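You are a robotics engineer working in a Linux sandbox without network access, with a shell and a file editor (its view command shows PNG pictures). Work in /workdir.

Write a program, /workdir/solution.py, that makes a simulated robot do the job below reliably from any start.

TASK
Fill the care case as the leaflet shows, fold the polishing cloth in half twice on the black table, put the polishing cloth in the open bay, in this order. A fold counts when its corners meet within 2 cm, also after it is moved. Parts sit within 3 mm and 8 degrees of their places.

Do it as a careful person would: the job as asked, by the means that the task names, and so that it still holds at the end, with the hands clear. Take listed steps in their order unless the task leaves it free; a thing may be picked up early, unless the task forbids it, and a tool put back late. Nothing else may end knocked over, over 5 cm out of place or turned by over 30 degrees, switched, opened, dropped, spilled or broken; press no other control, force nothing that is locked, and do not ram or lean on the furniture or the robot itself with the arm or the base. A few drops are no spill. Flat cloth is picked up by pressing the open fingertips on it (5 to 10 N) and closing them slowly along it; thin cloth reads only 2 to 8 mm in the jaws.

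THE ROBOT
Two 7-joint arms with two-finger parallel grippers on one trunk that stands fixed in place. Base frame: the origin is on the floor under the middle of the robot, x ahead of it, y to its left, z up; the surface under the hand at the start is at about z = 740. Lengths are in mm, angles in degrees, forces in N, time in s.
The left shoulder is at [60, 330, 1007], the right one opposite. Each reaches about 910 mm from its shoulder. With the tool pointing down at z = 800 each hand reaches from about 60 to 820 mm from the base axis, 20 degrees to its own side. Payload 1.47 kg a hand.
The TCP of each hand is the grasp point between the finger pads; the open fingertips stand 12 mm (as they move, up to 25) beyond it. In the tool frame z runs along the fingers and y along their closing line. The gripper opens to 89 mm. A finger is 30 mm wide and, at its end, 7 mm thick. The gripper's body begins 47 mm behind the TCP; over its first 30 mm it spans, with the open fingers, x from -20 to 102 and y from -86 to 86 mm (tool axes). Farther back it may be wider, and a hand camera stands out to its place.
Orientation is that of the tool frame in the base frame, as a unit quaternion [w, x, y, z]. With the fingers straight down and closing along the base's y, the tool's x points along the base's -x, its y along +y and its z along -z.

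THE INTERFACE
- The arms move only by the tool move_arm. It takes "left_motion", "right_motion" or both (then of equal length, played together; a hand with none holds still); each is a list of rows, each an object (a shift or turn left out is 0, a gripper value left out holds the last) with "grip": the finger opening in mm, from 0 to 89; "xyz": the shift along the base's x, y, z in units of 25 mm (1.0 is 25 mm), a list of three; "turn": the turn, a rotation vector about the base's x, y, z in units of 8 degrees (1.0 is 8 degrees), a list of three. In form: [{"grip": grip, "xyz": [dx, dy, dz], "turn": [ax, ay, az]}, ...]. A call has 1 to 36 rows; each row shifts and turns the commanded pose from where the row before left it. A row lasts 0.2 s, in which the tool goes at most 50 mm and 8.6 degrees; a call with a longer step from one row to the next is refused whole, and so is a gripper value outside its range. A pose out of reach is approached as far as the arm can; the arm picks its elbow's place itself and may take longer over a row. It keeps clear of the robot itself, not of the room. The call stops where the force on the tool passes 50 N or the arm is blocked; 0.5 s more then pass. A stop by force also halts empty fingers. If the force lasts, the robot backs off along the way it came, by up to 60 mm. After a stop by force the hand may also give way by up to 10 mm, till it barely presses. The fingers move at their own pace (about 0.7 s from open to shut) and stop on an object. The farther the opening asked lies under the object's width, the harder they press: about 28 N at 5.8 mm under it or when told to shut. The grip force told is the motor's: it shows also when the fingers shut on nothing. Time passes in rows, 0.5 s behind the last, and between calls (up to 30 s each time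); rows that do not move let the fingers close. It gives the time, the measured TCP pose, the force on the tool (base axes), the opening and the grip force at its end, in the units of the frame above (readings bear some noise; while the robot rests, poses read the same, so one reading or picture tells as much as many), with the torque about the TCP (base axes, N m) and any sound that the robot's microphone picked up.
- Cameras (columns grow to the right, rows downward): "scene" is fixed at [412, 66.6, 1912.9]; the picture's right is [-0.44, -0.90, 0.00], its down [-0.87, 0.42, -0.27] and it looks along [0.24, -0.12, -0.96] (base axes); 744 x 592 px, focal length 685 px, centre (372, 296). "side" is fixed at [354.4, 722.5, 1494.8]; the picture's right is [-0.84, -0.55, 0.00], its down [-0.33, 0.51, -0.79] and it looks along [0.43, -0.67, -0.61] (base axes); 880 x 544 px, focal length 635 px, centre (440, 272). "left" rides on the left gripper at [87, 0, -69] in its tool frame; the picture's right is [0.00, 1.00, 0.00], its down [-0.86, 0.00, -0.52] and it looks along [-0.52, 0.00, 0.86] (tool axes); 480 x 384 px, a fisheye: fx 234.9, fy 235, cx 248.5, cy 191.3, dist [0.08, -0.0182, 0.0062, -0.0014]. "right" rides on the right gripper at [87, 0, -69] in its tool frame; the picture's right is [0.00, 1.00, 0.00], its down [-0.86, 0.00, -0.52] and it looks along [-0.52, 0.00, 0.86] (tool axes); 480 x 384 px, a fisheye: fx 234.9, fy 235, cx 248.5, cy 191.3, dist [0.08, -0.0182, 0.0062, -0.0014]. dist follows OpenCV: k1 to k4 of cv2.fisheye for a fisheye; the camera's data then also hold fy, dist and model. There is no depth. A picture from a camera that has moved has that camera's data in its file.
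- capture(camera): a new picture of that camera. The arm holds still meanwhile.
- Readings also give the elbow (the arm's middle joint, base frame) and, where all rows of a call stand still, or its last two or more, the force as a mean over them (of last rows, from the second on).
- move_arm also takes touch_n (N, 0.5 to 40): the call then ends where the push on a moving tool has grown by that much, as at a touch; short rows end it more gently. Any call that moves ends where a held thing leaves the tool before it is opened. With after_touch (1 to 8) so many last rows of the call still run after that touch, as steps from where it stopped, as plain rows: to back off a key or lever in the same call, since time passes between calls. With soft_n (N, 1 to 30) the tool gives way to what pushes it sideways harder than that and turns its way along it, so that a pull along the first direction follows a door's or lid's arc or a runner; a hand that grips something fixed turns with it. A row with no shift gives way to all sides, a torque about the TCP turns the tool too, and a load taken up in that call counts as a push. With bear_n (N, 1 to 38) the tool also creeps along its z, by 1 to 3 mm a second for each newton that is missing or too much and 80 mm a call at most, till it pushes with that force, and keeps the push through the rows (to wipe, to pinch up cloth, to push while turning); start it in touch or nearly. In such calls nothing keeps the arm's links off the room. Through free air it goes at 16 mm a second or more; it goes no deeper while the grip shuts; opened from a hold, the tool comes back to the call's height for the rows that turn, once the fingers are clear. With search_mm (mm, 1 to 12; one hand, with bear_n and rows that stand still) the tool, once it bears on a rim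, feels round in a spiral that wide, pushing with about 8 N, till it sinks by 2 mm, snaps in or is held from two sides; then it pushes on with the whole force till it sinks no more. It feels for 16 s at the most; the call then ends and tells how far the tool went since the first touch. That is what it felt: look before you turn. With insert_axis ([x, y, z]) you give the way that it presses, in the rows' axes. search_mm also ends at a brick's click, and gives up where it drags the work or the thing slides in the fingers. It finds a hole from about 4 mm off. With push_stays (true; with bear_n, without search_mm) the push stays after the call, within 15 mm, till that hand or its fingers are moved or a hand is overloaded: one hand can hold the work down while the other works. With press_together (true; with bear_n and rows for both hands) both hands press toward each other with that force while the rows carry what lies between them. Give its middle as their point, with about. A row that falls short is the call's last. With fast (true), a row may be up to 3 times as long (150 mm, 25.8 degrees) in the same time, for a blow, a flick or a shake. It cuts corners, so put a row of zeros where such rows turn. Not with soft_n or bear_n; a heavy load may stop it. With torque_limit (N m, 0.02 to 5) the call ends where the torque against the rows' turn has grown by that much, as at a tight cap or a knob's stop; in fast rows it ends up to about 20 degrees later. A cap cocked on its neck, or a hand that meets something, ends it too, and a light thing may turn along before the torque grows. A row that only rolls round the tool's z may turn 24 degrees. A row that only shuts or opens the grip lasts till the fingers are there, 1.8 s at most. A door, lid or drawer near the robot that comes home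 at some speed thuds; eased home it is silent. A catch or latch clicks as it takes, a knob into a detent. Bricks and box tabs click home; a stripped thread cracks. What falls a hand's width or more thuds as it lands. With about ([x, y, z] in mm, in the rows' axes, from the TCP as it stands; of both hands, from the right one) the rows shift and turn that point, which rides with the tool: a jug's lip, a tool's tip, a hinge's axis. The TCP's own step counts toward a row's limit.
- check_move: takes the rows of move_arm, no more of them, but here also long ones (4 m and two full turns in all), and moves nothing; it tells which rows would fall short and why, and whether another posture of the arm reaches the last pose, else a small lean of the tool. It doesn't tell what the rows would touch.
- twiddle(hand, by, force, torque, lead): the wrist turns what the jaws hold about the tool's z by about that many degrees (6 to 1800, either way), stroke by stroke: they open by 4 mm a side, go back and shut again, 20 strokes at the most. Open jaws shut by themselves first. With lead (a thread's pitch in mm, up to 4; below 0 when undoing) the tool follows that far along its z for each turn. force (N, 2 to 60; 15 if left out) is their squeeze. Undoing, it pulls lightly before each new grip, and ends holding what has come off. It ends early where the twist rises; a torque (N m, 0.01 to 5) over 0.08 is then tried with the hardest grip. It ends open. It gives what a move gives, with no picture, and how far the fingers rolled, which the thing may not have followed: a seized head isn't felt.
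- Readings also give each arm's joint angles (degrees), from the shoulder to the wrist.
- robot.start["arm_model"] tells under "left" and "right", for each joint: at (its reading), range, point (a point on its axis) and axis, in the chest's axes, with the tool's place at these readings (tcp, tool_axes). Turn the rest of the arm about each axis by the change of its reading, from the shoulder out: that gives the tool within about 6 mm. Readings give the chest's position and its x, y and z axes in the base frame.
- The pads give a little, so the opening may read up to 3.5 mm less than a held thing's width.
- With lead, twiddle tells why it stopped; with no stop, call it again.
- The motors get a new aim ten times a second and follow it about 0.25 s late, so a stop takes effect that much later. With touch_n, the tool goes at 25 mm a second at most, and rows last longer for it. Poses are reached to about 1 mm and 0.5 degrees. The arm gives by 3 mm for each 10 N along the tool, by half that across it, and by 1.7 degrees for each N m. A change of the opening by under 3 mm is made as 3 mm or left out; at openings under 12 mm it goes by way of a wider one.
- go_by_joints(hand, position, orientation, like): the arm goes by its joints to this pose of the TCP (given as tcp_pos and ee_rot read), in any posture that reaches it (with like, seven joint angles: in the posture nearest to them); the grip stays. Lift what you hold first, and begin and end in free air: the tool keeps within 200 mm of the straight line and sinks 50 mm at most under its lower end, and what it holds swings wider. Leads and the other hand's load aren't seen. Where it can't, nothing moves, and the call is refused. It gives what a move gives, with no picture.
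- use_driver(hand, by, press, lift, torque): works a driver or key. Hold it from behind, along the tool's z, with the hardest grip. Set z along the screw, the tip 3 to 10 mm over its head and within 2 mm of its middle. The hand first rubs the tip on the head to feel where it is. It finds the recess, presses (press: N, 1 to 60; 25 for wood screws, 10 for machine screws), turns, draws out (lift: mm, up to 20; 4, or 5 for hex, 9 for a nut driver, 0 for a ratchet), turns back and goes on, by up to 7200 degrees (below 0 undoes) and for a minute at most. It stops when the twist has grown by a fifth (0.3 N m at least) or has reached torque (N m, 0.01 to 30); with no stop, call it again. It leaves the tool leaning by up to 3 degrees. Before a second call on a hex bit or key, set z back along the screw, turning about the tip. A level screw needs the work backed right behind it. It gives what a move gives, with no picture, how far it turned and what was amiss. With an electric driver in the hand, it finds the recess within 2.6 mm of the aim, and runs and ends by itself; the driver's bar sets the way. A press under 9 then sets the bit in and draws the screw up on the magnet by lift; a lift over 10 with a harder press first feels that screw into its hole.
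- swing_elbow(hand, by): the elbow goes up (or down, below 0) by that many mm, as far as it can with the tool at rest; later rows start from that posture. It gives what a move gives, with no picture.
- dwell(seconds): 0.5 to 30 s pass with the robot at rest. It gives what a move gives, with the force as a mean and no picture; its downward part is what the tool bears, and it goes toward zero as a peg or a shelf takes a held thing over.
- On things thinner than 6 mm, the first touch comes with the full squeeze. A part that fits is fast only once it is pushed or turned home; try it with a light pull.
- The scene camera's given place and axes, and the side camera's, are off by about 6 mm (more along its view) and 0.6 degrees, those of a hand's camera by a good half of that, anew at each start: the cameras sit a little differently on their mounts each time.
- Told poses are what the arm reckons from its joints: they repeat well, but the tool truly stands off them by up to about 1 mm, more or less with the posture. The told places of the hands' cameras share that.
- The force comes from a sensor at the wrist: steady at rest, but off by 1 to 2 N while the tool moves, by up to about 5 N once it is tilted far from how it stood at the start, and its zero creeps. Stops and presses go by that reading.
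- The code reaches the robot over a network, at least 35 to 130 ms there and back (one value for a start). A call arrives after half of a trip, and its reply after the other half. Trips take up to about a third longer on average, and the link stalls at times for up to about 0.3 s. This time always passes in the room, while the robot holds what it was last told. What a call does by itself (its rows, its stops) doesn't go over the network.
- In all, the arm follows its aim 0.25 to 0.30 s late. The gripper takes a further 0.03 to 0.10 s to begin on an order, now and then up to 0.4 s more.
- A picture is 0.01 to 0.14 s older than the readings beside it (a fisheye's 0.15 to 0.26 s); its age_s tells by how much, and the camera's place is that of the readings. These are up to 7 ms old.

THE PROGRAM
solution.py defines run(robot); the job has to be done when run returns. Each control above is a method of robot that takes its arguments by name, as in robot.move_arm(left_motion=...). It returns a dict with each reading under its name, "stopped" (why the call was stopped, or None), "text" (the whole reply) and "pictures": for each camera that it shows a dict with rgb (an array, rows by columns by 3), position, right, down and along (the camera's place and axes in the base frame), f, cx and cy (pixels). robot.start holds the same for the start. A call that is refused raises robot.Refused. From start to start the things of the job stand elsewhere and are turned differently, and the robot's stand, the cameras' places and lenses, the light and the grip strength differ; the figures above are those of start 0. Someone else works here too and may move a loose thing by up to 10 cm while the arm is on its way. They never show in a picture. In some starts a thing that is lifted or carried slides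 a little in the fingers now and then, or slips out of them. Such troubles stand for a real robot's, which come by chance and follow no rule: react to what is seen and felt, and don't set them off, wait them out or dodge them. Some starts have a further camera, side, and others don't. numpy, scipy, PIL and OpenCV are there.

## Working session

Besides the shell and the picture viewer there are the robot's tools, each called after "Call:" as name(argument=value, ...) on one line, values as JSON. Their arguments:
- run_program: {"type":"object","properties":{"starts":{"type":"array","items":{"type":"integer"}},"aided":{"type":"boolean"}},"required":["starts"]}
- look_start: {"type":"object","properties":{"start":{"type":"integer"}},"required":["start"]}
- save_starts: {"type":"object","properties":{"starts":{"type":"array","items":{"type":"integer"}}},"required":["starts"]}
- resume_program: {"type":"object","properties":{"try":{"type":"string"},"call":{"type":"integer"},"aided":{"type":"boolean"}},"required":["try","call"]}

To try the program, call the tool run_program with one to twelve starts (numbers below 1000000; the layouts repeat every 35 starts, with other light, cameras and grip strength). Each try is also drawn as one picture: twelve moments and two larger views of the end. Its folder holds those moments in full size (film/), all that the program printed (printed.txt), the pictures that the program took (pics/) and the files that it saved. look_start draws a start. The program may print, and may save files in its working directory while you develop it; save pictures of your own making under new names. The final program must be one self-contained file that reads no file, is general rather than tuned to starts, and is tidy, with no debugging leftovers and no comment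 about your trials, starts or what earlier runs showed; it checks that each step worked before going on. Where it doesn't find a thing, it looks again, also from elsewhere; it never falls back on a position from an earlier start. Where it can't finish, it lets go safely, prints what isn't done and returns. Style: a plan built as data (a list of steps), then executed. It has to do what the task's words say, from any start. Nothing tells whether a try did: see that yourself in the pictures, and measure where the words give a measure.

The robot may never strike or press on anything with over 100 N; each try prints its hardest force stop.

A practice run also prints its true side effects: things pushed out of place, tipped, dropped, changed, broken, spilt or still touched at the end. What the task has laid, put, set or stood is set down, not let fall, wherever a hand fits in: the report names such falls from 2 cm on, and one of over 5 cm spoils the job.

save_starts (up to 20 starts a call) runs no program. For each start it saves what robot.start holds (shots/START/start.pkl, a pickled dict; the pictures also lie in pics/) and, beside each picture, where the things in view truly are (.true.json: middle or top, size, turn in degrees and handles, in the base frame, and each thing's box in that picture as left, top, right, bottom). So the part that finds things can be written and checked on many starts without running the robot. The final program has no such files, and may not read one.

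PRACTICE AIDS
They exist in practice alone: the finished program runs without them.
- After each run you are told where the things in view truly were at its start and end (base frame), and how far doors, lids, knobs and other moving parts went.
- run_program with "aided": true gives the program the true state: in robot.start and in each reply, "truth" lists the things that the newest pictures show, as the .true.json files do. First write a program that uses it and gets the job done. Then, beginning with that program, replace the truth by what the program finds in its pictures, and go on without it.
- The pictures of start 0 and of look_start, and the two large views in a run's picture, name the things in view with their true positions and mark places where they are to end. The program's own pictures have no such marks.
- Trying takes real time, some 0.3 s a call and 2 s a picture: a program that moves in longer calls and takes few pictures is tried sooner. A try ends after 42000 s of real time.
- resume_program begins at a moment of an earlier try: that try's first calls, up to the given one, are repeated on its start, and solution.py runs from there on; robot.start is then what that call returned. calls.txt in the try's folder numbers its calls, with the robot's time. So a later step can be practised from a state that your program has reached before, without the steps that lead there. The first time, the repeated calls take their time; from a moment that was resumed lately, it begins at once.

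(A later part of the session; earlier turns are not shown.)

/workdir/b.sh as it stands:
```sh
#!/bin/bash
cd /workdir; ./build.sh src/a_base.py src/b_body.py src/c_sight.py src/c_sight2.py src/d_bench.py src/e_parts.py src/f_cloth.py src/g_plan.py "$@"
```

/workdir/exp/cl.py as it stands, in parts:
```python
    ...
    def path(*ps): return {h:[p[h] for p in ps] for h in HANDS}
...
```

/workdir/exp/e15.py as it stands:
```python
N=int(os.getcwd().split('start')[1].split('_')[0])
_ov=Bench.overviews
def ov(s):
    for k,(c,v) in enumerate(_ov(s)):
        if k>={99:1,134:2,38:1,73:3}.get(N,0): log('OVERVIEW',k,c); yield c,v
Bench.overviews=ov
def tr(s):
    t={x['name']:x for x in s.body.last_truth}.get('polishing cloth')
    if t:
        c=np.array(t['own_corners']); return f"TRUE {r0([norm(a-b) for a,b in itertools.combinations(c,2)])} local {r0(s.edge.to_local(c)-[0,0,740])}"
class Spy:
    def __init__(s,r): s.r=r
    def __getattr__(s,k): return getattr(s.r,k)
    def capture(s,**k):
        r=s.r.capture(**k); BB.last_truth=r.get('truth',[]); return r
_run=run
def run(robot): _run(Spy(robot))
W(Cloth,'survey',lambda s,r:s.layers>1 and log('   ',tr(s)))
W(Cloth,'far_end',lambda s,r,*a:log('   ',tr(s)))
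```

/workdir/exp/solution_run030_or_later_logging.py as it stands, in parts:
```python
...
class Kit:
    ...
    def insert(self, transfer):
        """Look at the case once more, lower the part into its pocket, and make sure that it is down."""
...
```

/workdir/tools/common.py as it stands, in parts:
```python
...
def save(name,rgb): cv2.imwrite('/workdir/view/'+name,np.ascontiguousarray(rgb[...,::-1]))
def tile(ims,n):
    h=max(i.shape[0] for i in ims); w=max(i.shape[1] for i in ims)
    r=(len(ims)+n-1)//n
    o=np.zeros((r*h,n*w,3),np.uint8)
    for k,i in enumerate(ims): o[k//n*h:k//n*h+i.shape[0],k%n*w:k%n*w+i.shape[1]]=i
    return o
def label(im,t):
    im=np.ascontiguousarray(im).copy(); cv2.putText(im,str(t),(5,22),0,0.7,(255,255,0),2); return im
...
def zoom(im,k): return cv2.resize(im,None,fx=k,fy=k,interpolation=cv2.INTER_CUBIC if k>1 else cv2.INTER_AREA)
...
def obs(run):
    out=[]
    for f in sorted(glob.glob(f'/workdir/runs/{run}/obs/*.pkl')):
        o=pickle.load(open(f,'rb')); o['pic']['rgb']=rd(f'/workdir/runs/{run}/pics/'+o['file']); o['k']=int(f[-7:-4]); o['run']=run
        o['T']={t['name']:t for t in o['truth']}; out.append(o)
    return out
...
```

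```bash
cd /workdir && ./b.sh exp/e14.py exp/e15.py && (timeout 500 python3 tools/dry.py 29 2>&1 | tail -3 | cut -c1-200 & timeout 500 python3 tools/dry.py 3 2>&1 | tail -3 | cut -c1-200; wait)
```

```text
All done.
29 ['LANDINGS [(90.0, 180, -13, [-4, -19]), (270.0, 180, -193, [-4, -19])]', 'SAYS All done.'] {}
All done.
3 ['LANDINGS [(-90.0, 180, -92, [20, -1]), (90.0, 180, 88, [20, -1])]', 'SAYS All done.'] {'left roll@park': 175, 'left stretch@clamp': 194, 'left stretch@quarter': 190, 'close@quarter': 1, 'close@unc
```

Call:
run_program(starts=[309,344,379,414,449,484,318,353,388,423,458,493], aided=true)

```text
start 309: the program ran to its end; ended at 1478 s after 651 calls; force stops 0; side effects: none; picture: runs/035_start309/film.png
truly, at the start (base frame, mm): care case middle [455.0, -385.0, 760.0], turned -103.0 degrees; groove wash bottle middle [548.0, 383.0, 789.0], turned -123.0 degrees; stylus drops vial middle [467.0, 406.0, 770.0], turned -74.0 degrees; bubble level middle [366.0, 276.0, 756.0], turned -20.0 degrees; singles adapter middle [680.0, 269.0, 759.0], turned -86.0 degrees; tip putty pot middle [463.0, 169.0, 760.0], turned -116.0 degrees; groove brush middle [276.0, 227.0, 759.0], turned 131.0 degrees; polishing cloth middle [374.0, -26.0, 761.0], its own corners [[337.0, 88.0, 741.0], [346.0, -30.0, 741.0], [460.0, -72.0, 748.0], [310.0, -10.0, 741.0]], 24% lying open; black table top [550.0, -120.0, 740.0], turned -90.0 degrees; open bay top [396.0, -371.0, 748.0], turned -103.0 degrees; care kit leaflet middle [757.0, -151.0, 873.0], turned -91.0 degrees
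truly, at the end (base frame, mm): care case middle [455.0, -385.0, 760.0], turned -103.0 degrees; groove wash bottle middle [598.0, -347.0, 797.0], turned -154.0 degrees; stylus drops vial middle [538.0, -323.0, 778.0], turned -162.0 degrees; bubble level middle [582.0, -415.0, 764.0], turned -19.0 degrees; singles adapter middle [566.0, -484.0, 767.0], turned -163.0 degrees; tip putty pot middle [502.0, -476.0, 768.0], turned -61.0 degrees; groove brush middle [519.0, -401.0, 767.0], turned 77.0 degrees; polishing cloth middle [385.0, -378.0, 756.0], its own corners [[343.0, -283.0, 760.0], [338.0, -300.0, 763.0], [352.0, -285.0, 749.0], [350.0, -286.0, 757.0]], 25% lying open; black table top [550.0, -120.0, 740.0], turned -90.0 degrees; open bay top [396.0, -371.0, 748.0], turned -103.0 degrees
seat the putty pot: stopped in row 6 (right hand): the held thing left the tool; the commanded pose is now the measured one
spread the cloth: stopped in row 10 (right hand): the held thing left the tool; the commanded pose is now the measured one
All done.

start 344: the program ran to its end; ended at 1341 s after 624 calls; force stops 0; side effects: none; picture: runs/035_start344/film.png
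truly, at the start (base frame, mm): care case middle [455.0, -385.0, 760.0], turned -103.0 degrees; groove wash bottle middle [548.0, 383.0, 789.0], turned -123.0 degrees; stylus drops vial middle [467.0, 406.0, 770.0], turned -74.0 degrees; bubble level middle [366.0, 276.0, 756.0], turned -20.0 degrees; singles adapter middle [680.0, 269.0, 759.0], turned -86.0 degrees; tip putty pot middle [463.0, 169.0, 760.0], turned -116.0 degrees; groove brush middle [276.0, 227.0, 759.0], turned 131.0 degrees; polishing cloth middle [374.0, -26.0, 761.0], its own corners [[337.0, 88.0, 741.0], [346.0, -30.0, 741.0], [460.0, -72.0, 748.0], [310.0, -10.0, 741.0]], 24% lying open; black table top [550.0, -120.0, 740.0], turned -90.0 degrees; open bay top [396.0, -371.0, 748.0], turned -103.0 degrees; care kit leaflet middle [757.0, -151.0, 873.0], turned -91.0 degrees
truly, at the end (base frame, mm): care case middle [455.0, -386.0, 760.0], turned -103.0 degrees; groove wash bottle middle [598.0, -347.0, 797.0], turned -139.0 degrees; stylus drops vial middle [538.0, -323.0, 778.0], turned -144.0 degrees; bubble level middle [582.0, -415.0, 764.0], turned -15.0 degrees; singles adapter middle [567.0, -484.0, 767.0], turned -161.0 degrees; tip putty pot middle [502.0, -477.0, 768.0], turned -175.0 degrees; groove brush middle [520.0, -400.0, 767.0], turned 77.0 degrees; polishing cloth middle [369.0, -374.0, 764.0], its own corners [[332.0, -291.0, 760.0], [348.0, -293.0, 749.0], [337.0, -283.0, 761.0], [335.0, -283.0, 761.0]], 18% lying open; black table top [550.0, -120.0, 740.0], turned -90.0 degrees; open bay top [396.0, -371.0, 748.0], turned -103.0 degrees
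spread the cloth: stopped in row 2 (right hand): the held thing left the tool; the commanded pose is now the measured one
fold the cloth: stopped in row 3 (right hand): the held thing left the tool; the commanded pose is now the measured one
fold the cloth: stopped in row 3 (right hand): the held thing left the tool; the commanded pose is now the measured one
All done.

start 379: the program ran to its end; ended at 863 s after 410 calls; force stops 0; side effects: none; picture: runs/035_start379/film.png
truly, at the start (base frame, mm): care case middle [455.0, -385.0, 760.0], turned -103.0 degrees; groove wash bottle middle [548.0, 383.0, 789.0], turned -123.0 degrees; stylus drops vial middle [467.0, 406.0, 770.0], turned -74.0 degrees; bubble level middle [366.0, 276.0, 756.0], turned -20.0 degrees; singles adapter middle [680.0, 269.0, 759.0], turned -86.0 degrees; tip putty pot middle [463.0, 169.0, 760.0], turned -116.0 degrees; groove brush middle [276.0, 227.0, 759.0], turned 131.0 degrees; polishing cloth middle [374.0, -26.0, 761.0], its own corners [[337.0, 88.0, 741.0], [346.0, -30.0, 741.0], [460.0, -72.0, 748.0], [310.0, -10.0, 741.0]], 24% lying open; black table top [550.0, -120.0, 740.0], turned -90.0 degrees; open bay top [396.0, -371.0, 748.0], turned -103.0 degrees; care kit leaflet middle [757.0, -151.0, 873.0], turned -91.0 degrees
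truly, at the end (base frame, mm): care case middle [455.0, -385.0, 760.0], turned -103.0 degrees; groove wash bottle middle [598.0, -348.0, 797.0], turned -139.0 degrees; stylus drops vial middle [538.0, -323.0, 778.0], turned -167.0 degrees; bubble level middle [582.0, -416.0, 764.0], turned 8.0 degrees; singles adapter middle [566.0, -484.0, 767.0], turned -162.0 degrees; tip putty pot middle [501.0, -476.0, 768.0], turned -176.0 degrees; groove brush middle [519.0, -400.0, 767.0], turned 76.0 degrees; polishing cloth middle [374.0, -369.0, 760.0], its own corners [[346.0, -273.0, 763.0], [349.0, -274.0, 752.0], [348.0, -276.0, 751.0], [341.0, -282.0, 764.0]], 21% lying open; black table top [550.0, -120.0, 740.0], turned -90.0 degrees; open bay top [396.0, -371.0, 748.0], turned -103.0 degrees
seat the bubble level: the fingers closed without the bubble level
All done.

start 414: the program ran to its end; ended at 1232 s after 569 calls; force stops 0; side effects: none; picture: runs/035_start414/film.png
truly, at the start (base frame, mm): care case middle [455.0, -385.0, 760.0], turned -103.0 degrees; groove wash bottle middle [548.0, 383.0, 789.0], turned -123.0 degrees; stylus drops vial middle [467.0, 406.0, 770.0], turned -74.0 degrees; bubble level middle [366.0, 276.0, 756.0], turned -20.0 degrees; singles adapter middle [680.0, 269.0, 759.0], turned -86.0 degrees; tip putty pot middle [463.0, 169.0, 760.0], turned -116.0 degrees; groove brush middle [276.0, 227.0, 759.0], turned 131.0 degrees; polishing cloth middle [374.0, -26.0, 761.0], its own corners [[337.0, 88.0, 741.0], [346.0, -30.0, 741.0], [460.0, -72.0, 748.0], [310.0, -10.0, 741.0]], 24% lying open; black table top [550.0, -120.0, 740.0], turned -90.0 degrees; open bay top [396.0, -371.0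, 748.0], turned -103.0 degrees; care kit leaflet middle [757.0, -151.0, 873.0], turned -91.0 degrees
truly, at the end (base frame, mm): care case middle [455.0, -385.0, 760.0], turned -103.0 degrees; groove wash bottle middle [599.0, -348.0, 797.0], turned -156.0 degrees; stylus drops vial middle [537.0, -323.0, 778.0], turned 125.0 degrees; bubble level middle [582.0, -416.0, 764.0], turned -37.0 degrees; singles adapter middle [566.0, -485.0, 767.0], turned -158.0 degrees; tip putty pot middle [502.0, -477.0, 768.0], turned -175.0 degrees; groove brush middle [520.0, -400.0, 767.0], turned 77.0 degrees; polishing cloth middle [385.0, -382.0, 757.0], its own corners [[358.0, -287.0, 753.0], [337.0, -297.0, 749.0], [345.0, -282.0, 753.0], [337.0, -302.0, 755.0]], 23% lying open; black table top [550.0, -120.0, 740.0], turned -90.0 degrees; open bay top [396.0, -371.0, 748.0], turned -103.0 degrees
seat the drops vial: stopped in row 5 (right hand): the held thing left the tool; the commanded pose is now the measured one
seat the bubble level: the fingers closed without the bubble level
seat the singles adapter: stopped in row 5 (left hand): the held thing left the tool; the commanded pose is now the measured one
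spread the cloth: a corner left the fingers
spread the cloth: the fingers closed without the cloth
All done.

start 449: the program ran to its end; ended at 978 s after 455 calls; force stops 0; side effects: none; picture: runs/035_start449/film.png
truly, at the start (base frame, mm): care case middle [455.0, -385.0, 760.0], turned -103.0 degrees; groove wash bottle middle [548.0, 383.0, 789.0], turned -123.0 degrees; stylus drops vial middle [467.0, 406.0, 770.0], turned -74.0 degrees; bubble level middle [366.0, 276.0, 756.0], turned -20.0 degrees; singles adapter middle [680.0, 269.0, 759.0], turned -86.0 degrees; tip putty pot middle [463.0, 169.0, 760.0], turned -116.0 degrees; groove brush middle [276.0, 227.0, 759.0], turned 131.0 degrees; polishing cloth middle [374.0, -26.0, 761.0], its own corners [[337.0, 88.0, 741.0], [346.0, -30.0, 741.0], [460.0, -72.0, 748.0], [310.0, -10.0, 741.0]], 24% lying open; black table top [550.0, -120.0, 740.0], turned -90.0 degrees; open bay top [396.0, -371.0, 748.0], turned -103.0 degrees; care kit leaflet middle [757.0, -151.0, 873.0], turned -91.0 degrees
truly, at the end (base frame, mm): care case middle [455.0, -385.0, 760.0], turned -103.0 degrees; groove wash bottle middle [599.0, -347.0, 797.0], turned -143.0 degrees; stylus drops vial middle [538.0, -323.0, 778.0], turned 177.0 degrees; bubble level middle [582.0, -415.0, 764.0], turned -16.0 degrees; singles adapter middle [567.0, -484.0, 767.0], turned -161.0 degrees; tip putty pot middle [502.0, -477.0, 768.0], turned -175.0 degrees; groove brush middle [520.0, -401.0, 767.0], turned 77.0 degrees; polishing cloth middle [367.0, -368.0, 759.0], its own corners [[344.0, -274.0, 760.0], [344.0, -281.0, 751.0], [345.0, -279.0, 749.0], [338.0, -287.0, 765.0]], 21%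 lying open; black table top [550.0, -120.0, 740.0], turned -90.0 degrees; open bay top [396.0, -371.0, 748.0], turned -103.0 degrees
All done.

start 484: the program ran to its end; ended at 1161 s after 564 calls; force stops 0; side effects: none; picture: runs/035_start484/film.png
truly, at the start (base frame, mm): care case middle [455.0, -385.0, 760.0], turned -103.0 degrees; groove wash bottle middle [548.0, 383.0, 789.0], turned -123.0 degrees; stylus drops vial middle [467.0, 406.0, 770.0], turned -74.0 degrees; bubble level middle [366.0, 276.0, 756.0], turned -20.0 degrees; singles adapter middle [680.0, 269.0, 759.0], turned -86.0 degrees; tip putty pot middle [463.0, 169.0, 760.0], turned -116.0 degrees; groove brush middle [276.0, 227.0, 759.0], turned 131.0 degrees; polishing cloth middle [374.0, -26.0, 761.0], its own corners [[337.0, 88.0, 741.0], [346.0, -30.0, 741.0], [460.0, -72.0, 748.0], [310.0, -10.0, 741.0]], 24% lying open; black table top [550.0, -120.0, 740.0], turned -90.0 degrees; open bay top [396.0, -371.0, 748.0], turned -103.0 degrees; care kit leaflet middle [757.0, -151.0, 873.0], turned -91.0 degrees
truly, at the end (base frame, mm): care case middle [454.0, -385.0, 760.0], turned -103.0 degrees; groove wash bottle middle [597.0, -347.0, 797.0], turned -166.0 degrees; stylus drops vial middle [538.0, -323.0, 778.0], turned -160.0 degrees; bubble level middle [581.0, -416.0, 764.0], turned -17.0 degrees; singles adapter middle [566.0, -484.0, 767.0], turned 65.0 degrees; tip putty pot middle [501.0, -477.0, 768.0], turned -174.0 degrees; groove brush middle [519.0, -401.0, 767.0], turned 77.0 degrees; polishing cloth middle [374.0, -374.0, 759.0], its own corners [[346.0, -278.0, 752.0], [349.0, -281.0, 751.0], [349.0, -281.0, 749.0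], [337.0, -285.0, 758.0]], 22% lying open; black table top [550.0, -120.0, 740.0], turned -90.0 degrees; open bay top [395.0, -371.0, 748.0], turned -103.0 degrees
seat the wash bottle: stopped in row 14 (right hand): the held thing left the tool; the commanded pose is now the measured one
seat the wash bottle: stopped in row 5 (right hand): the held thing left the tool; the commanded pose is now the measured one
seat the wash bottle: stopped in row 5 (right hand): the held thing left the tool; the commanded pose is now the measured one
seat the drops vial: stopped in row 5 (left hand): the held thing left the tool; the commanded pose is now the measured one
seat the singles adapter: the singles adapter seems to be out of reach
seat the singles adapter: the fingers closed without the singles adapter
seat the singles adapter: the fingers closed without the singles adapter
All done.

start 318: the program ran to its end; ended at 861 s after 428 calls; force stops 0; side effects: none; picture: runs/035_start318/film.png
truly, at the start (base frame, mm): care case middle [523.0, -183.0, 760.0], turned -2.0 degrees; groove wash bottle middle [438.0, 592.0, 789.0], turned -61.0 degrees; stylus drops vial middle [383.0, 299.0, 770.0], turned -146.0 degrees; bubble level middle [541.0, 310.0, 756.0], turned -108.0 degrees; singles adapter middle [751.0, 386.0, 759.0], turned 17.0 degrees; tip putty pot middle [669.0, 585.0, 760.0], turned -111.0 degrees; groove brush middle [492.0, 412.0, 759.0], turned 31.0 degrees; polishing cloth middle [500.0, 155.0, 756.0], its own corners [[479.0, 266.0, 741.0], [499.0, 169.0, 741.0], [604.0, 48.0, 741.0], [392.0, 105.0, 741.0]], 30% lying open; black table top [650.0, 80.0, 740.0], turned -90.0 degrees; open bay top [521.0, -244.0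, 748.0], turned -2.0 degrees; care kit leaflet middle [801.0, 107.0, 873.0], turned -101.0 degrees
truly, at the end (base frame, mm): care case middle [523.0, -183.0, 760.0], turned -2.0 degrees; groove wash bottle middle [459.0, -51.0, 797.0], turned -126.0 degrees; stylus drops vial middle [446.0, -115.0, 778.0], turned -110.0 degrees; bubble level middle [528.0, -54.0, 764.0], turned -66.0 degrees; singles adapter middle [598.0, -56.0, 767.0], turned -63.0 degrees; tip putty pot middle [604.0, -120.0, 768.0], turned 169.0 degrees; groove brush middle [526.0, -117.0, 767.0], turned -2.0 degrees; polishing cloth middle [524.0, -236.0, 752.0], its own corners [[450.0, -168.0, 754.0], [449.0, -165.0, 756.0], [451.0, -168.0, 759.0], [450.0, -168.0, 752.0]], 26% lying open; black table top [650.0, 80.0, 740.0], turned -90.0 degrees; open bay top [521.0, -244.0, 748.0], turned -2.0 degrees
All done.

start 353: the program ran to its end; ended at 847 s after 437 calls; force stops 0; side effects: none; picture: runs/035_start353/film.png
truly, at the start (base frame, mm): care case middle [523.0, -183.0, 760.0], turned -2.0 degrees; groove wash bottle middle [438.0, 592.0, 789.0], turned -61.0 degrees; stylus drops vial middle [383.0, 299.0, 770.0], turned -146.0 degrees; bubble level middle [541.0, 310.0, 756.0], turned -108.0 degrees; singles adapter middle [751.0, 386.0, 759.0], turned 17.0 degrees; tip putty pot middle [669.0, 585.0, 760.0], turned -111.0 degrees; groove brush middle [492.0, 412.0, 759.0], turned 31.0 degrees; polishing cloth middle [500.0, 155.0, 756.0], its own corners [[479.0, 266.0, 741.0], [499.0, 169.0, 741.0], [604.0, 48.0, 741.0], [392.0, 105.0, 741.0]], 30% lying open; black table top [650.0, 80.0, 740.0], turned -90.0 degrees; open bay top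 [521.0, -244.0, 748.0], turned -2.0 degrees
truly, at the end (base frame, mm): care case middle [523.0, -183.0, 760.0], turned -2.0 degrees; groove wash bottle middle [458.0, -51.0, 797.0], turned -124.0 degrees; stylus drops vial middle [445.0, -115.0, 778.0], turned -103.0 degrees; bubble level middle [527.0, -53.0, 764.0], turned -66.0 degrees; singles adapter middle [598.0, -56.0, 767.0], turned -91.0 degrees; tip putty pot middle [604.0, -120.0, 768.0], turned 130.0 degrees; groove brush middle [526.0, -118.0, 767.0], turned -2.0 degrees; polishing cloth middle [530.0, -238.0, 758.0], its own corners [[466.0, -164.0, 750.0], [445.0, -174.0, 749.0], [439.0, -173.0, 771.0], [493.0, -184.0, 749.0]], 23% lying open; black table top [650.0, 80.0, 740.0], turned -90.0 degrees; open bay top [521.0, -244.0, 748.0], turned -2.0 degrees
put the cloth in the bay: the fingers did not get all of the cloth's layers
All done.

start 388: the program ran to its end; ended at 858 s after 431 calls; force stops 0; side effects: none; picture: runs/035_start388/film.png
truly, at the start (base frame, mm): care case middle [523.0, -184.0, 760.0], turned -2.0 degrees; groove wash bottle middle [438.0, 592.0, 789.0], turned -61.0 degrees; stylus drops vial middle [383.0, 299.0, 770.0], turned -146.0 degrees; bubble level middle [541.0, 310.0, 756.0], turned -108.0 degrees; singles adapter middle [752.0, 386.0, 759.0], turned 17.0 degrees; tip putty pot middle [669.0, 584.0, 760.0], turned -111.0 degrees; groove brush middle [492.0, 412.0, 759.0], turned 31.0 degrees; polishing cloth middle [500.0, 155.0, 756.0], its own corners [[479.0, 266.0, 741.0], [499.0, 169.0, 741.0], [604.0, 48.0, 741.0], [392.0, 105.0, 741.0]], 30% lying open; black table top [650.0, 80.0, 740.0], turned -90.0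 degrees; open bay top [521.0, -244.0, 748.0], turned -2.0 degrees; care kit leaflet middle [801.0, 107.0, 873.0], turned -101.0 degrees
truly, at the end (base frame, mm): care case middle [523.0, -184.0, 760.0], turned -2.0 degrees; groove wash bottle middle [456.0, -51.0, 797.0], turned -124.0 degrees; stylus drops vial middle [445.0, -115.0, 778.0], turned -105.0 degrees; bubble level middle [527.0, -53.0, 764.0], turned -66.0 degrees; singles adapter middle [597.0, -55.0, 767.0], turned -33.0 degrees; tip putty pot middle [604.0, -120.0, 768.0], turned 130.0 degrees; groove brush middle [526.0, -117.0, 767.0], turned -2.0 degrees; polishing cloth middle [527.0, -235.0, 753.0], its own corners [[458.0, -165.0, 751.0], [445.0, -168.0, 754.0], [447.0, -170.0, 755.0], [459.0, -166.0, 749.0]], 26% lying open; black table top [650.0, 80.0, 740.0], turned -90.0 degrees; open bay top [521.0, -244.0, 748.0], turned -2.0 degrees
seat the singles adapter: stopped in row 5 (left hand): the held thing left the tool; the commanded pose is now the measured one
seat the singles adapter: stopped in row 4 (right hand): the held thing left the tool; the commanded pose is now the measured one
All done.

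start 423: the program ran to its end; ended at 827 s after 412 calls; force stops 0; side effects: none; picture: runs/035_start423/film.png
truly, at the start (base frame, mm): care case middle [523.0, -184.0, 760.0], turned -2.0 degrees; groove wash bottle middle [438.0, 592.0, 789.0], turned -61.0 degrees; stylus drops vial middle [383.0, 299.0, 770.0], turned -146.0 degrees; bubble level middle [541.0, 310.0, 756.0], turned -108.0 degrees; singles adapter middle [752.0, 386.0, 759.0], turned 17.0 degrees; tip putty pot middle [669.0, 584.0, 760.0], turned -111.0 degrees; groove brush middle [492.0, 412.0, 759.0], turned 31.0 degrees; polishing cloth middle [500.0, 155.0, 756.0], its own corners [[479.0, 266.0, 741.0], [499.0, 169.0, 741.0], [604.0, 48.0, 741.0], [392.0, 105.0, 741.0]], 30% lying open; black table top [650.0, 80.0, 740.0], turned -90.0 degrees; open bay top [521.0, -244.0, 748.0], turned -2.0 degrees
truly, at the end (base frame, mm): care case middle [523.0, -183.0, 760.0], turned -2.0 degrees; groove wash bottle middle [457.0, -51.0, 797.0], turned 169.0 degrees; stylus drops vial middle [445.0, -115.0, 778.0], turned -102.0 degrees; bubble level middle [527.0, -53.0, 764.0], turned -67.0 degrees; singles adapter middle [598.0, -56.0, 767.0], turned 16.0 degrees; tip putty pot middle [604.0, -120.0, 768.0], turned 129.0 degrees; groove brush middle [525.0, -117.0, 767.0], turned -2.0 degrees; polishing cloth middle [528.0, -229.0, 757.0], its own corners [[448.0, -167.0, 751.0], [448.0, -168.0, 756.0], [459.0, -170.0, 759.0], [450.0, -171.0, 750.0]], 24% lying open; black table top [650.0, 80.0, 740.0], turned -90.0 degrees; open bay top [521.0, -244.0, 748.0], turned -2.0 degrees
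seat the wash bottle: stopped in row 6 (left hand): the held thing left the tool; the commanded pose is now the measured one
All done.

start 458: the program ran to its end; ended at 781 s after 403 calls; force stops 0; side effects: none; picture: runs/035_start458/film.png
truly, at the start (base frame, mm): care case middle [523.0, -183.0, 760.0], turned -2.0 degrees; groove wash bottle middle [438.0, 592.0, 789.0], turned -61.0 degrees; stylus drops vial middle [383.0, 299.0, 770.0], turned -146.0 degrees; bubble level middle [541.0, 310.0, 756.0], turned -108.0 degrees; singles adapter middle [751.0, 386.0, 759.0], turned 17.0 degrees; tip putty pot middle [669.0, 585.0, 760.0], turned -111.0 degrees; groove brush middle [492.0, 412.0, 759.0], turned 31.0 degrees; polishing cloth middle [500.0, 155.0, 756.0], its own corners [[479.0, 266.0, 741.0], [499.0, 169.0, 741.0], [604.0, 48.0, 741.0], [392.0, 105.0, 741.0]], 30% lying open; black table top [650.0, 80.0, 740.0], turned -90.0 degrees; open bay top [521.0, -244.0, 748.0], turned -2.0 degrees
truly, at the end (base frame, mm): care case middle [523.0, -183.0, 760.0], turned -2.0 degrees; groove wash bottle middle [457.0, -50.0, 797.0], turned -124.0 degrees; stylus drops vial middle [445.0, -115.0, 778.0], turned -109.0 degrees; bubble level middle [527.0, -52.0, 764.0], turned -65.0 degrees; singles adapter middle [597.0, -55.0, 767.0], turned 5.0 degrees; tip putty pot middle [604.0, -120.0, 768.0], turned 125.0 degrees; groove brush middle [526.0, -117.0, 767.0], turned -2.0 degrees; polishing cloth middle [528.0, -231.0, 756.0], its own corners [[451.0, -166.0, 751.0], [451.0, -168.0, 756.0], [458.0, -167.0, 759.0], [453.0, -167.0, 749.0]], 25% lying open; black table top [650.0, 80.0, 740.0], turned -90.0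 degrees; open bay top [521.0, -244.0, 748.0], turned -2.0 degrees
All done.

start 493: the program ran to its end; ended at 853 s after 434 calls; force stops 0; side effects: none; picture: runs/035_start493/film.png
truly, at the start (base frame, mm): care case middle [523.0, -184.0, 760.0], turned -2.0 degrees; groove wash bottle middle [438.0, 592.0, 789.0], turned -61.0 degrees; stylus drops vial middle [383.0, 299.0, 770.0], turned -146.0 degrees; bubble level middle [541.0, 310.0, 756.0], turned -108.0 degrees; singles adapter middle [752.0, 386.0, 759.0], turned 17.0 degrees; tip putty pot middle [669.0, 584.0, 760.0], turned -111.0 degrees; groove brush middle [492.0, 412.0, 759.0], turned 31.0 degrees; polishing cloth middle [500.0, 155.0, 756.0], its own corners [[479.0, 266.0, 741.0], [499.0, 169.0, 741.0], [604.0, 48.0, 741.0], [392.0, 105.0, 741.0]], 30% lying open; black table top [650.0, 80.0, 740.0], turned -90.0 degrees; open bay top [521.0, -244.0, 748.0], turned -2.0 degrees; care kit leaflet middle [801.0, 107.0, 873.0], turned -101.0 degrees
truly, at the end (base frame, mm): care case middle [523.0, -183.0, 760.0], turned -2.0 degrees; groove wash bottle middle [458.0, -52.0, 797.0], turned -122.0 degrees; stylus drops vial middle [445.0, -115.0, 778.0], turned -104.0 degrees; bubble level middle [528.0, -53.0, 764.0], turned -66.0 degrees; singles adapter middle [597.0, -56.0, 767.0], turned -88.0 degrees; tip putty pot middle [603.0, -119.0, 768.0], turned -169.0 degrees; groove brush middle [525.0, -117.0, 767.0], turned -2.0 degrees; polishing cloth middle [532.0, -253.0, 757.0], its own corners [[446.0, -311.0, 750.0], [457.0, -317.0, 750.0], [459.0, -316.0, 749.0], [464.0, -319.0, 755.0]], 25% lying open; black table top [650.0, 80.0, 740.0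], turned -90.0 degrees; open bay top [521.0, -244.0, 748.0], turned -2.0 degrees
All done.
```

```bash
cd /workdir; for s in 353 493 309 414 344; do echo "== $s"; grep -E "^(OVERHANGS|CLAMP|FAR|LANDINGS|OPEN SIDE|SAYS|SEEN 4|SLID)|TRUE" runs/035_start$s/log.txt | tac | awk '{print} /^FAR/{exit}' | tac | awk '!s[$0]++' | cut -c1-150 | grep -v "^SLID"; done
```

```text
== 353
FAR [[242.5, 94.6], [248.9, -65.6]] [113, -53, 873]
    TRUE [211, 204, 6, 9, 213, 206] local [[248, -66, 7], [106, -64, 163], [107, -67, 155], [245, -65, 2]]
SEEN 4 [141, 154, 160, 154] whole [141, 154, 160, 154] D 2 0.26 pic 53 t721 r915
    TRUE [31, 23, 5, 10, 34, 25] local [[248, -66, 6], [277, -54, 5], [267, -54, 8], [245, -64, 2]]
SEEN 4 [159, 153, 141, 154] whole [159, 153, 141, 154] D 0 0.26 pic 54 t741 r955
    TRUE [31, 24, 6, 9, 34, 27] local [[61, 108, 7], [32, 97, 4], [40, 96, 7], [64, 107, 2]]
SEEN 4 [159, 152, 143, 151] whole [159, 152, 143, 151] D 1 0.26 pic 55 t756 r975
    TRUE [32, 25, 6, 10, 35, 27] local [[12, 86, 7], [-19, 79, 1], [-11, 77, 6], [15, 85, 2]]
OVERHANGS [[-19, 85], [142, 76], [130, -81], [-19, -71]] edge [291.2, 75.6]
LANDINGS [(90.0, 180, 88, [20, -1]), (-90.0, 180, -92, [20, -1])]
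SAYS put the cloth in the bay: the fingers did not get all of the cloth's layers
SEEN 4 [153, 153, 145, 150] whole [153, 153, 145, 150] D -5 0.25 pic 59 t810 r1032
    TRUE [34, 24, 7, 20, 38, 30] local [[0, 84, 4], [-26, 76, -17], [-23, 76, 3], [6, 82, 2]]
OVERHANGS [[-30, 83], [132, 76], [123, -80], [-28, -74]] edge [291.3, 75.6]
CLAMP (0, 32) {'right': ([48, 90], 3.6)}
SEEN 4 [158, 165, 161, 91] whole [158, 165, 161, 91] D 56 0.25 pic 61 t844 r1115
    TRUE [23, 35, 34, 23, 49, 59] local [[175, -240, 10], [154, -250, 9], [148, -249, 31], [202, -260, 9]]
SAYS All done.
== 493
FAR [[261.1, 77.5], [257.5, -85.7]] [114, -61, 874]
    TRUE [209, 212, 4, 3, 208, 210] local [[113, 79, 155], [258, 74, 4], [258, 74, 1], [112, 77, 152]]
SEEN 4 [148, 146, 147, 161] whole [148, 146, 147, 161] D 1 0.25 pic 56 t769 r1018
    TRUE [13, 12, 20, 2, 8, 10] local [[274, 66, 1], [262, 71, 3], [263, 70, 1], [256, 72, 8]]
SEEN 4 [147, 156, 147, 147] whole [147, 156, 150, 152] D -3 0.25 pic 57 t790 r1064
    TRUE [13, 12, 20, 2, 9, 10] local [[38, -48, 1], [50, -53, 2], [49, -52, 1], [56, -54, 8]]
SEEN 4 [144, 156, 142, 152] whole [144, 156, 148, 154] D -3 0.25 pic 58 t805 r1081
    TRUE [13, 11, 19, 2, 8, 10] local [[-18, -74, 1], [-6, -78, 2], [-7, -77, 1], [-1, -80, 8]]
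OVERHANGS [[-18, 77], [127, 86], [135, -72], [-20, -78]] edge [291.6, 76.1]
LANDINGS [(90.0, 180, 88, [20, -1]), (-90.0, 180, -92, [20, -1])]
CLAMP (0, 32) {'right': ([-43, 90], 4.6)}
SEEN 4 [138, 161, 156, 141] whole [142, 173, 162, 147] D -11 0.26 pic 60 t849 r1156
    TRUE [13, 14, 20, 2, 9, 8] local [[154, -387, 10], [165, -393, 10], [167, -392, 9], [172, -395, 15]]
SAYS All done.
== 309
FAR [[272.8, 80.6], [278.7, -62.0]] [125, 49, 885]
    TRUE [13, 226, 210, 216, 200, 18] local [[124, 73, 172], [124, 72, 159], [272, 73, 1], [265, 75, 17]]
SEEN 4 [144, 159, 137, 154] whole [144, 159, 144, 151] D 2 0.25 pic 72 t1370 r2442
    TRUE [17, 17, 8, 21, 14, 13] local [[273, 83, 15], [257, 79, 14], [273, 73, 1], [271, 76, 13]]
SEEN 4 [140, 153, 145, 159] whole [147, 152, 145, 159] D 2 0.25 pic 73 t1404 r2488
    TRUE [19, 15, 7, 23, 19, 10] local [[37, -76, 12], [56, -74, 11], [37, -66, 1], [38, -69, 10]]
SEEN 4 [153, 129, 143, 133] whole [153, 129, 143, 133] D -3 0.21 pic 74 t1428 r2514
    TRUE [19, 21, 8, 24, 18, 16] local [[-20, -78, 7], [-1, -77, 8], [-14, -68, -10], [-18, -71, 5]]
OVERHANGS [[-20, 77], [133, 75], [138, -72], [-23, -77]] edge [427.5, 530.2]
LANDINGS [(90.0, 180, -13, [-5, -19]), (270.0, 180, -193, [-5, -19])]
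CLAMP (0, 32) {'left': ([-42, 90], 6.8)}
SEEN 4 [137, 144, 152, 159] whole [137, 144, 152, 159] D 8 0.25 pic 76 t1475 r2606
    TRUE [18, 14, 8, 25, 19, 8] local [[813, -85, 20], [830, -90, 23], [815, -76, 9], [816, -78, 17]]
SAYS All done.
== 414
FAR [[294.9, 76.2], [280.9, -68.7]] [126, 51, 886]
    TRUE [21, 237, 225, 225, 213, 18] local [[293, 60, 2], [279, 76, 4], [125, 74, 168], [125, 79, 151]]
SEEN 4 [144, 164, 136, 154] whole [144, 164, 136, 154] D 6 0.25 pic 70 t1126 r1622
    TRUE [21, 11, 30, 18, 14, 25] local [[293, 60, 3], [280, 76, 3], [293, 67, 11], [269, 75, 12]]
SEEN 4 [134, 150, 143, 162] whole [139, 150, 143, 165] D 10 0.25 pic 71 t1158 r1684
    TRUE [21, 8, 30, 15, 13, 26] local [[28, -54, 2], [42, -70, 1], [29, -62, 3], [54, -69, 6]]
SEEN 4 [146, 128, 143, 139] whole [146, 128, 143, 139] D 9 0.21 pic 72 t1182 r1715
    TRUE [22, 11, 30, 16, 12, 26] local [[-20, -59, -3], [-6, -75, 1], [-20, -68, 3], [5, -73, 6]]
OVERHANGS [[-15, 71], [134, 80], [142, -68], [-22, -76]] edge [440.4, 529.0]
LANDINGS [(90.0, 180, -14, [-5, -19]), (270.0, 180, -194, [-5, -19])]
CLAMP (0, 32) {'left': ([-41, 90], 8.0)}
SEEN 4 [104, 152, 152, 165] whole [107, 152, 152, 170] D 36 0.24 pic 74 t1230 r1797
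    TRUE [24, 14, 26, 17, 8, 22] local [[816, -82, 13], [826, -103, 9], [811, -95, 13], [831, -103, 15]]
SAYS All done.
== 344
FAR [[249.7, 89.7], [261.1, -68.1]] [114, 44, 874]
    TRUE [197, 209, 10, 25, 193, 204] local [[109, 72, 151], [237, 70, 1], [253, 89, 1], [118, 75, 153]]
SEEN 4 [158, 143, 156, 143] whole [158, 143, 156, 143] D -5 0.25 pic 74 t1237 r1861
    TRUE [21, 14, 10, 25, 22, 5] local [[241, 89, 11], [235, 71, 1], [251, 90, 1], [247, 89, 3]]
SEEN 4 [155, 142, 157, 144] whole [155, 142, 157, 144] D -5 0.25 pic 75 t1269 r1903
    TRUE [21, 14, 8, 25, 22, 6] local [[54, -78, 9], [59, -59, 1], [42, -77, 2], [48, -78, 3]]
SEEN 4 [160, 121, 156, 119] whole [160, 121, 156, 119] D -2 0.21 pic 76 t1293 r1925
    TRUE [25, 16, 8, 22, 23, 8] local [[-10, -77, 9], [-5, -64, -12], [-21, -76, -3], [-16, -77, 3]]
OVERHANGS [[-19, 82], [125, 77], [124, -80], [-22, -79]] edge [429.9, 529.8]
LANDINGS [(90.0, 180, -13, [-4, -19]), (270.0, 180, -193, [-4, -19])]
CLAMP (0, 32) {'left': ([-44, 90], 6.9)}
SEEN 4 [69, 152, 117, 148] whole [69, 155, 126, 148] D 40 0.19 pic 78 t1339 r2021
    TRUE [20, 9, 9, 19, 20, 2] local [[821, -98, 20], [823, -82, 9], [813, -93, 21], [813, -95, 21]]
SAYS All done.
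```

```bash
cd /workdir && python3 - <<'E'
import sys; sys.path.insert(0,'tools')
from common import *
ims=[]
for s in (309,344,379,414,449,484):
    O=[o for o in obs(f'035_start{s}') if o['tag']=='survey']
    o=O[-1]; ims.append(label(zoom(o['pic']['rgb'][60:290,110:390],1.6),f'{s}:{o["k"]}'))
O=[o for o in obs('035_start353') if o['tag']=='survey']
for o in O[-6:]: ims.append(label(zoom(o['pic']['rgb'][60:290,110:390],1.6),f'353:{o["k"]}'))
save('a.png',tile(ims,4))
E
```

```text
(no output)
```

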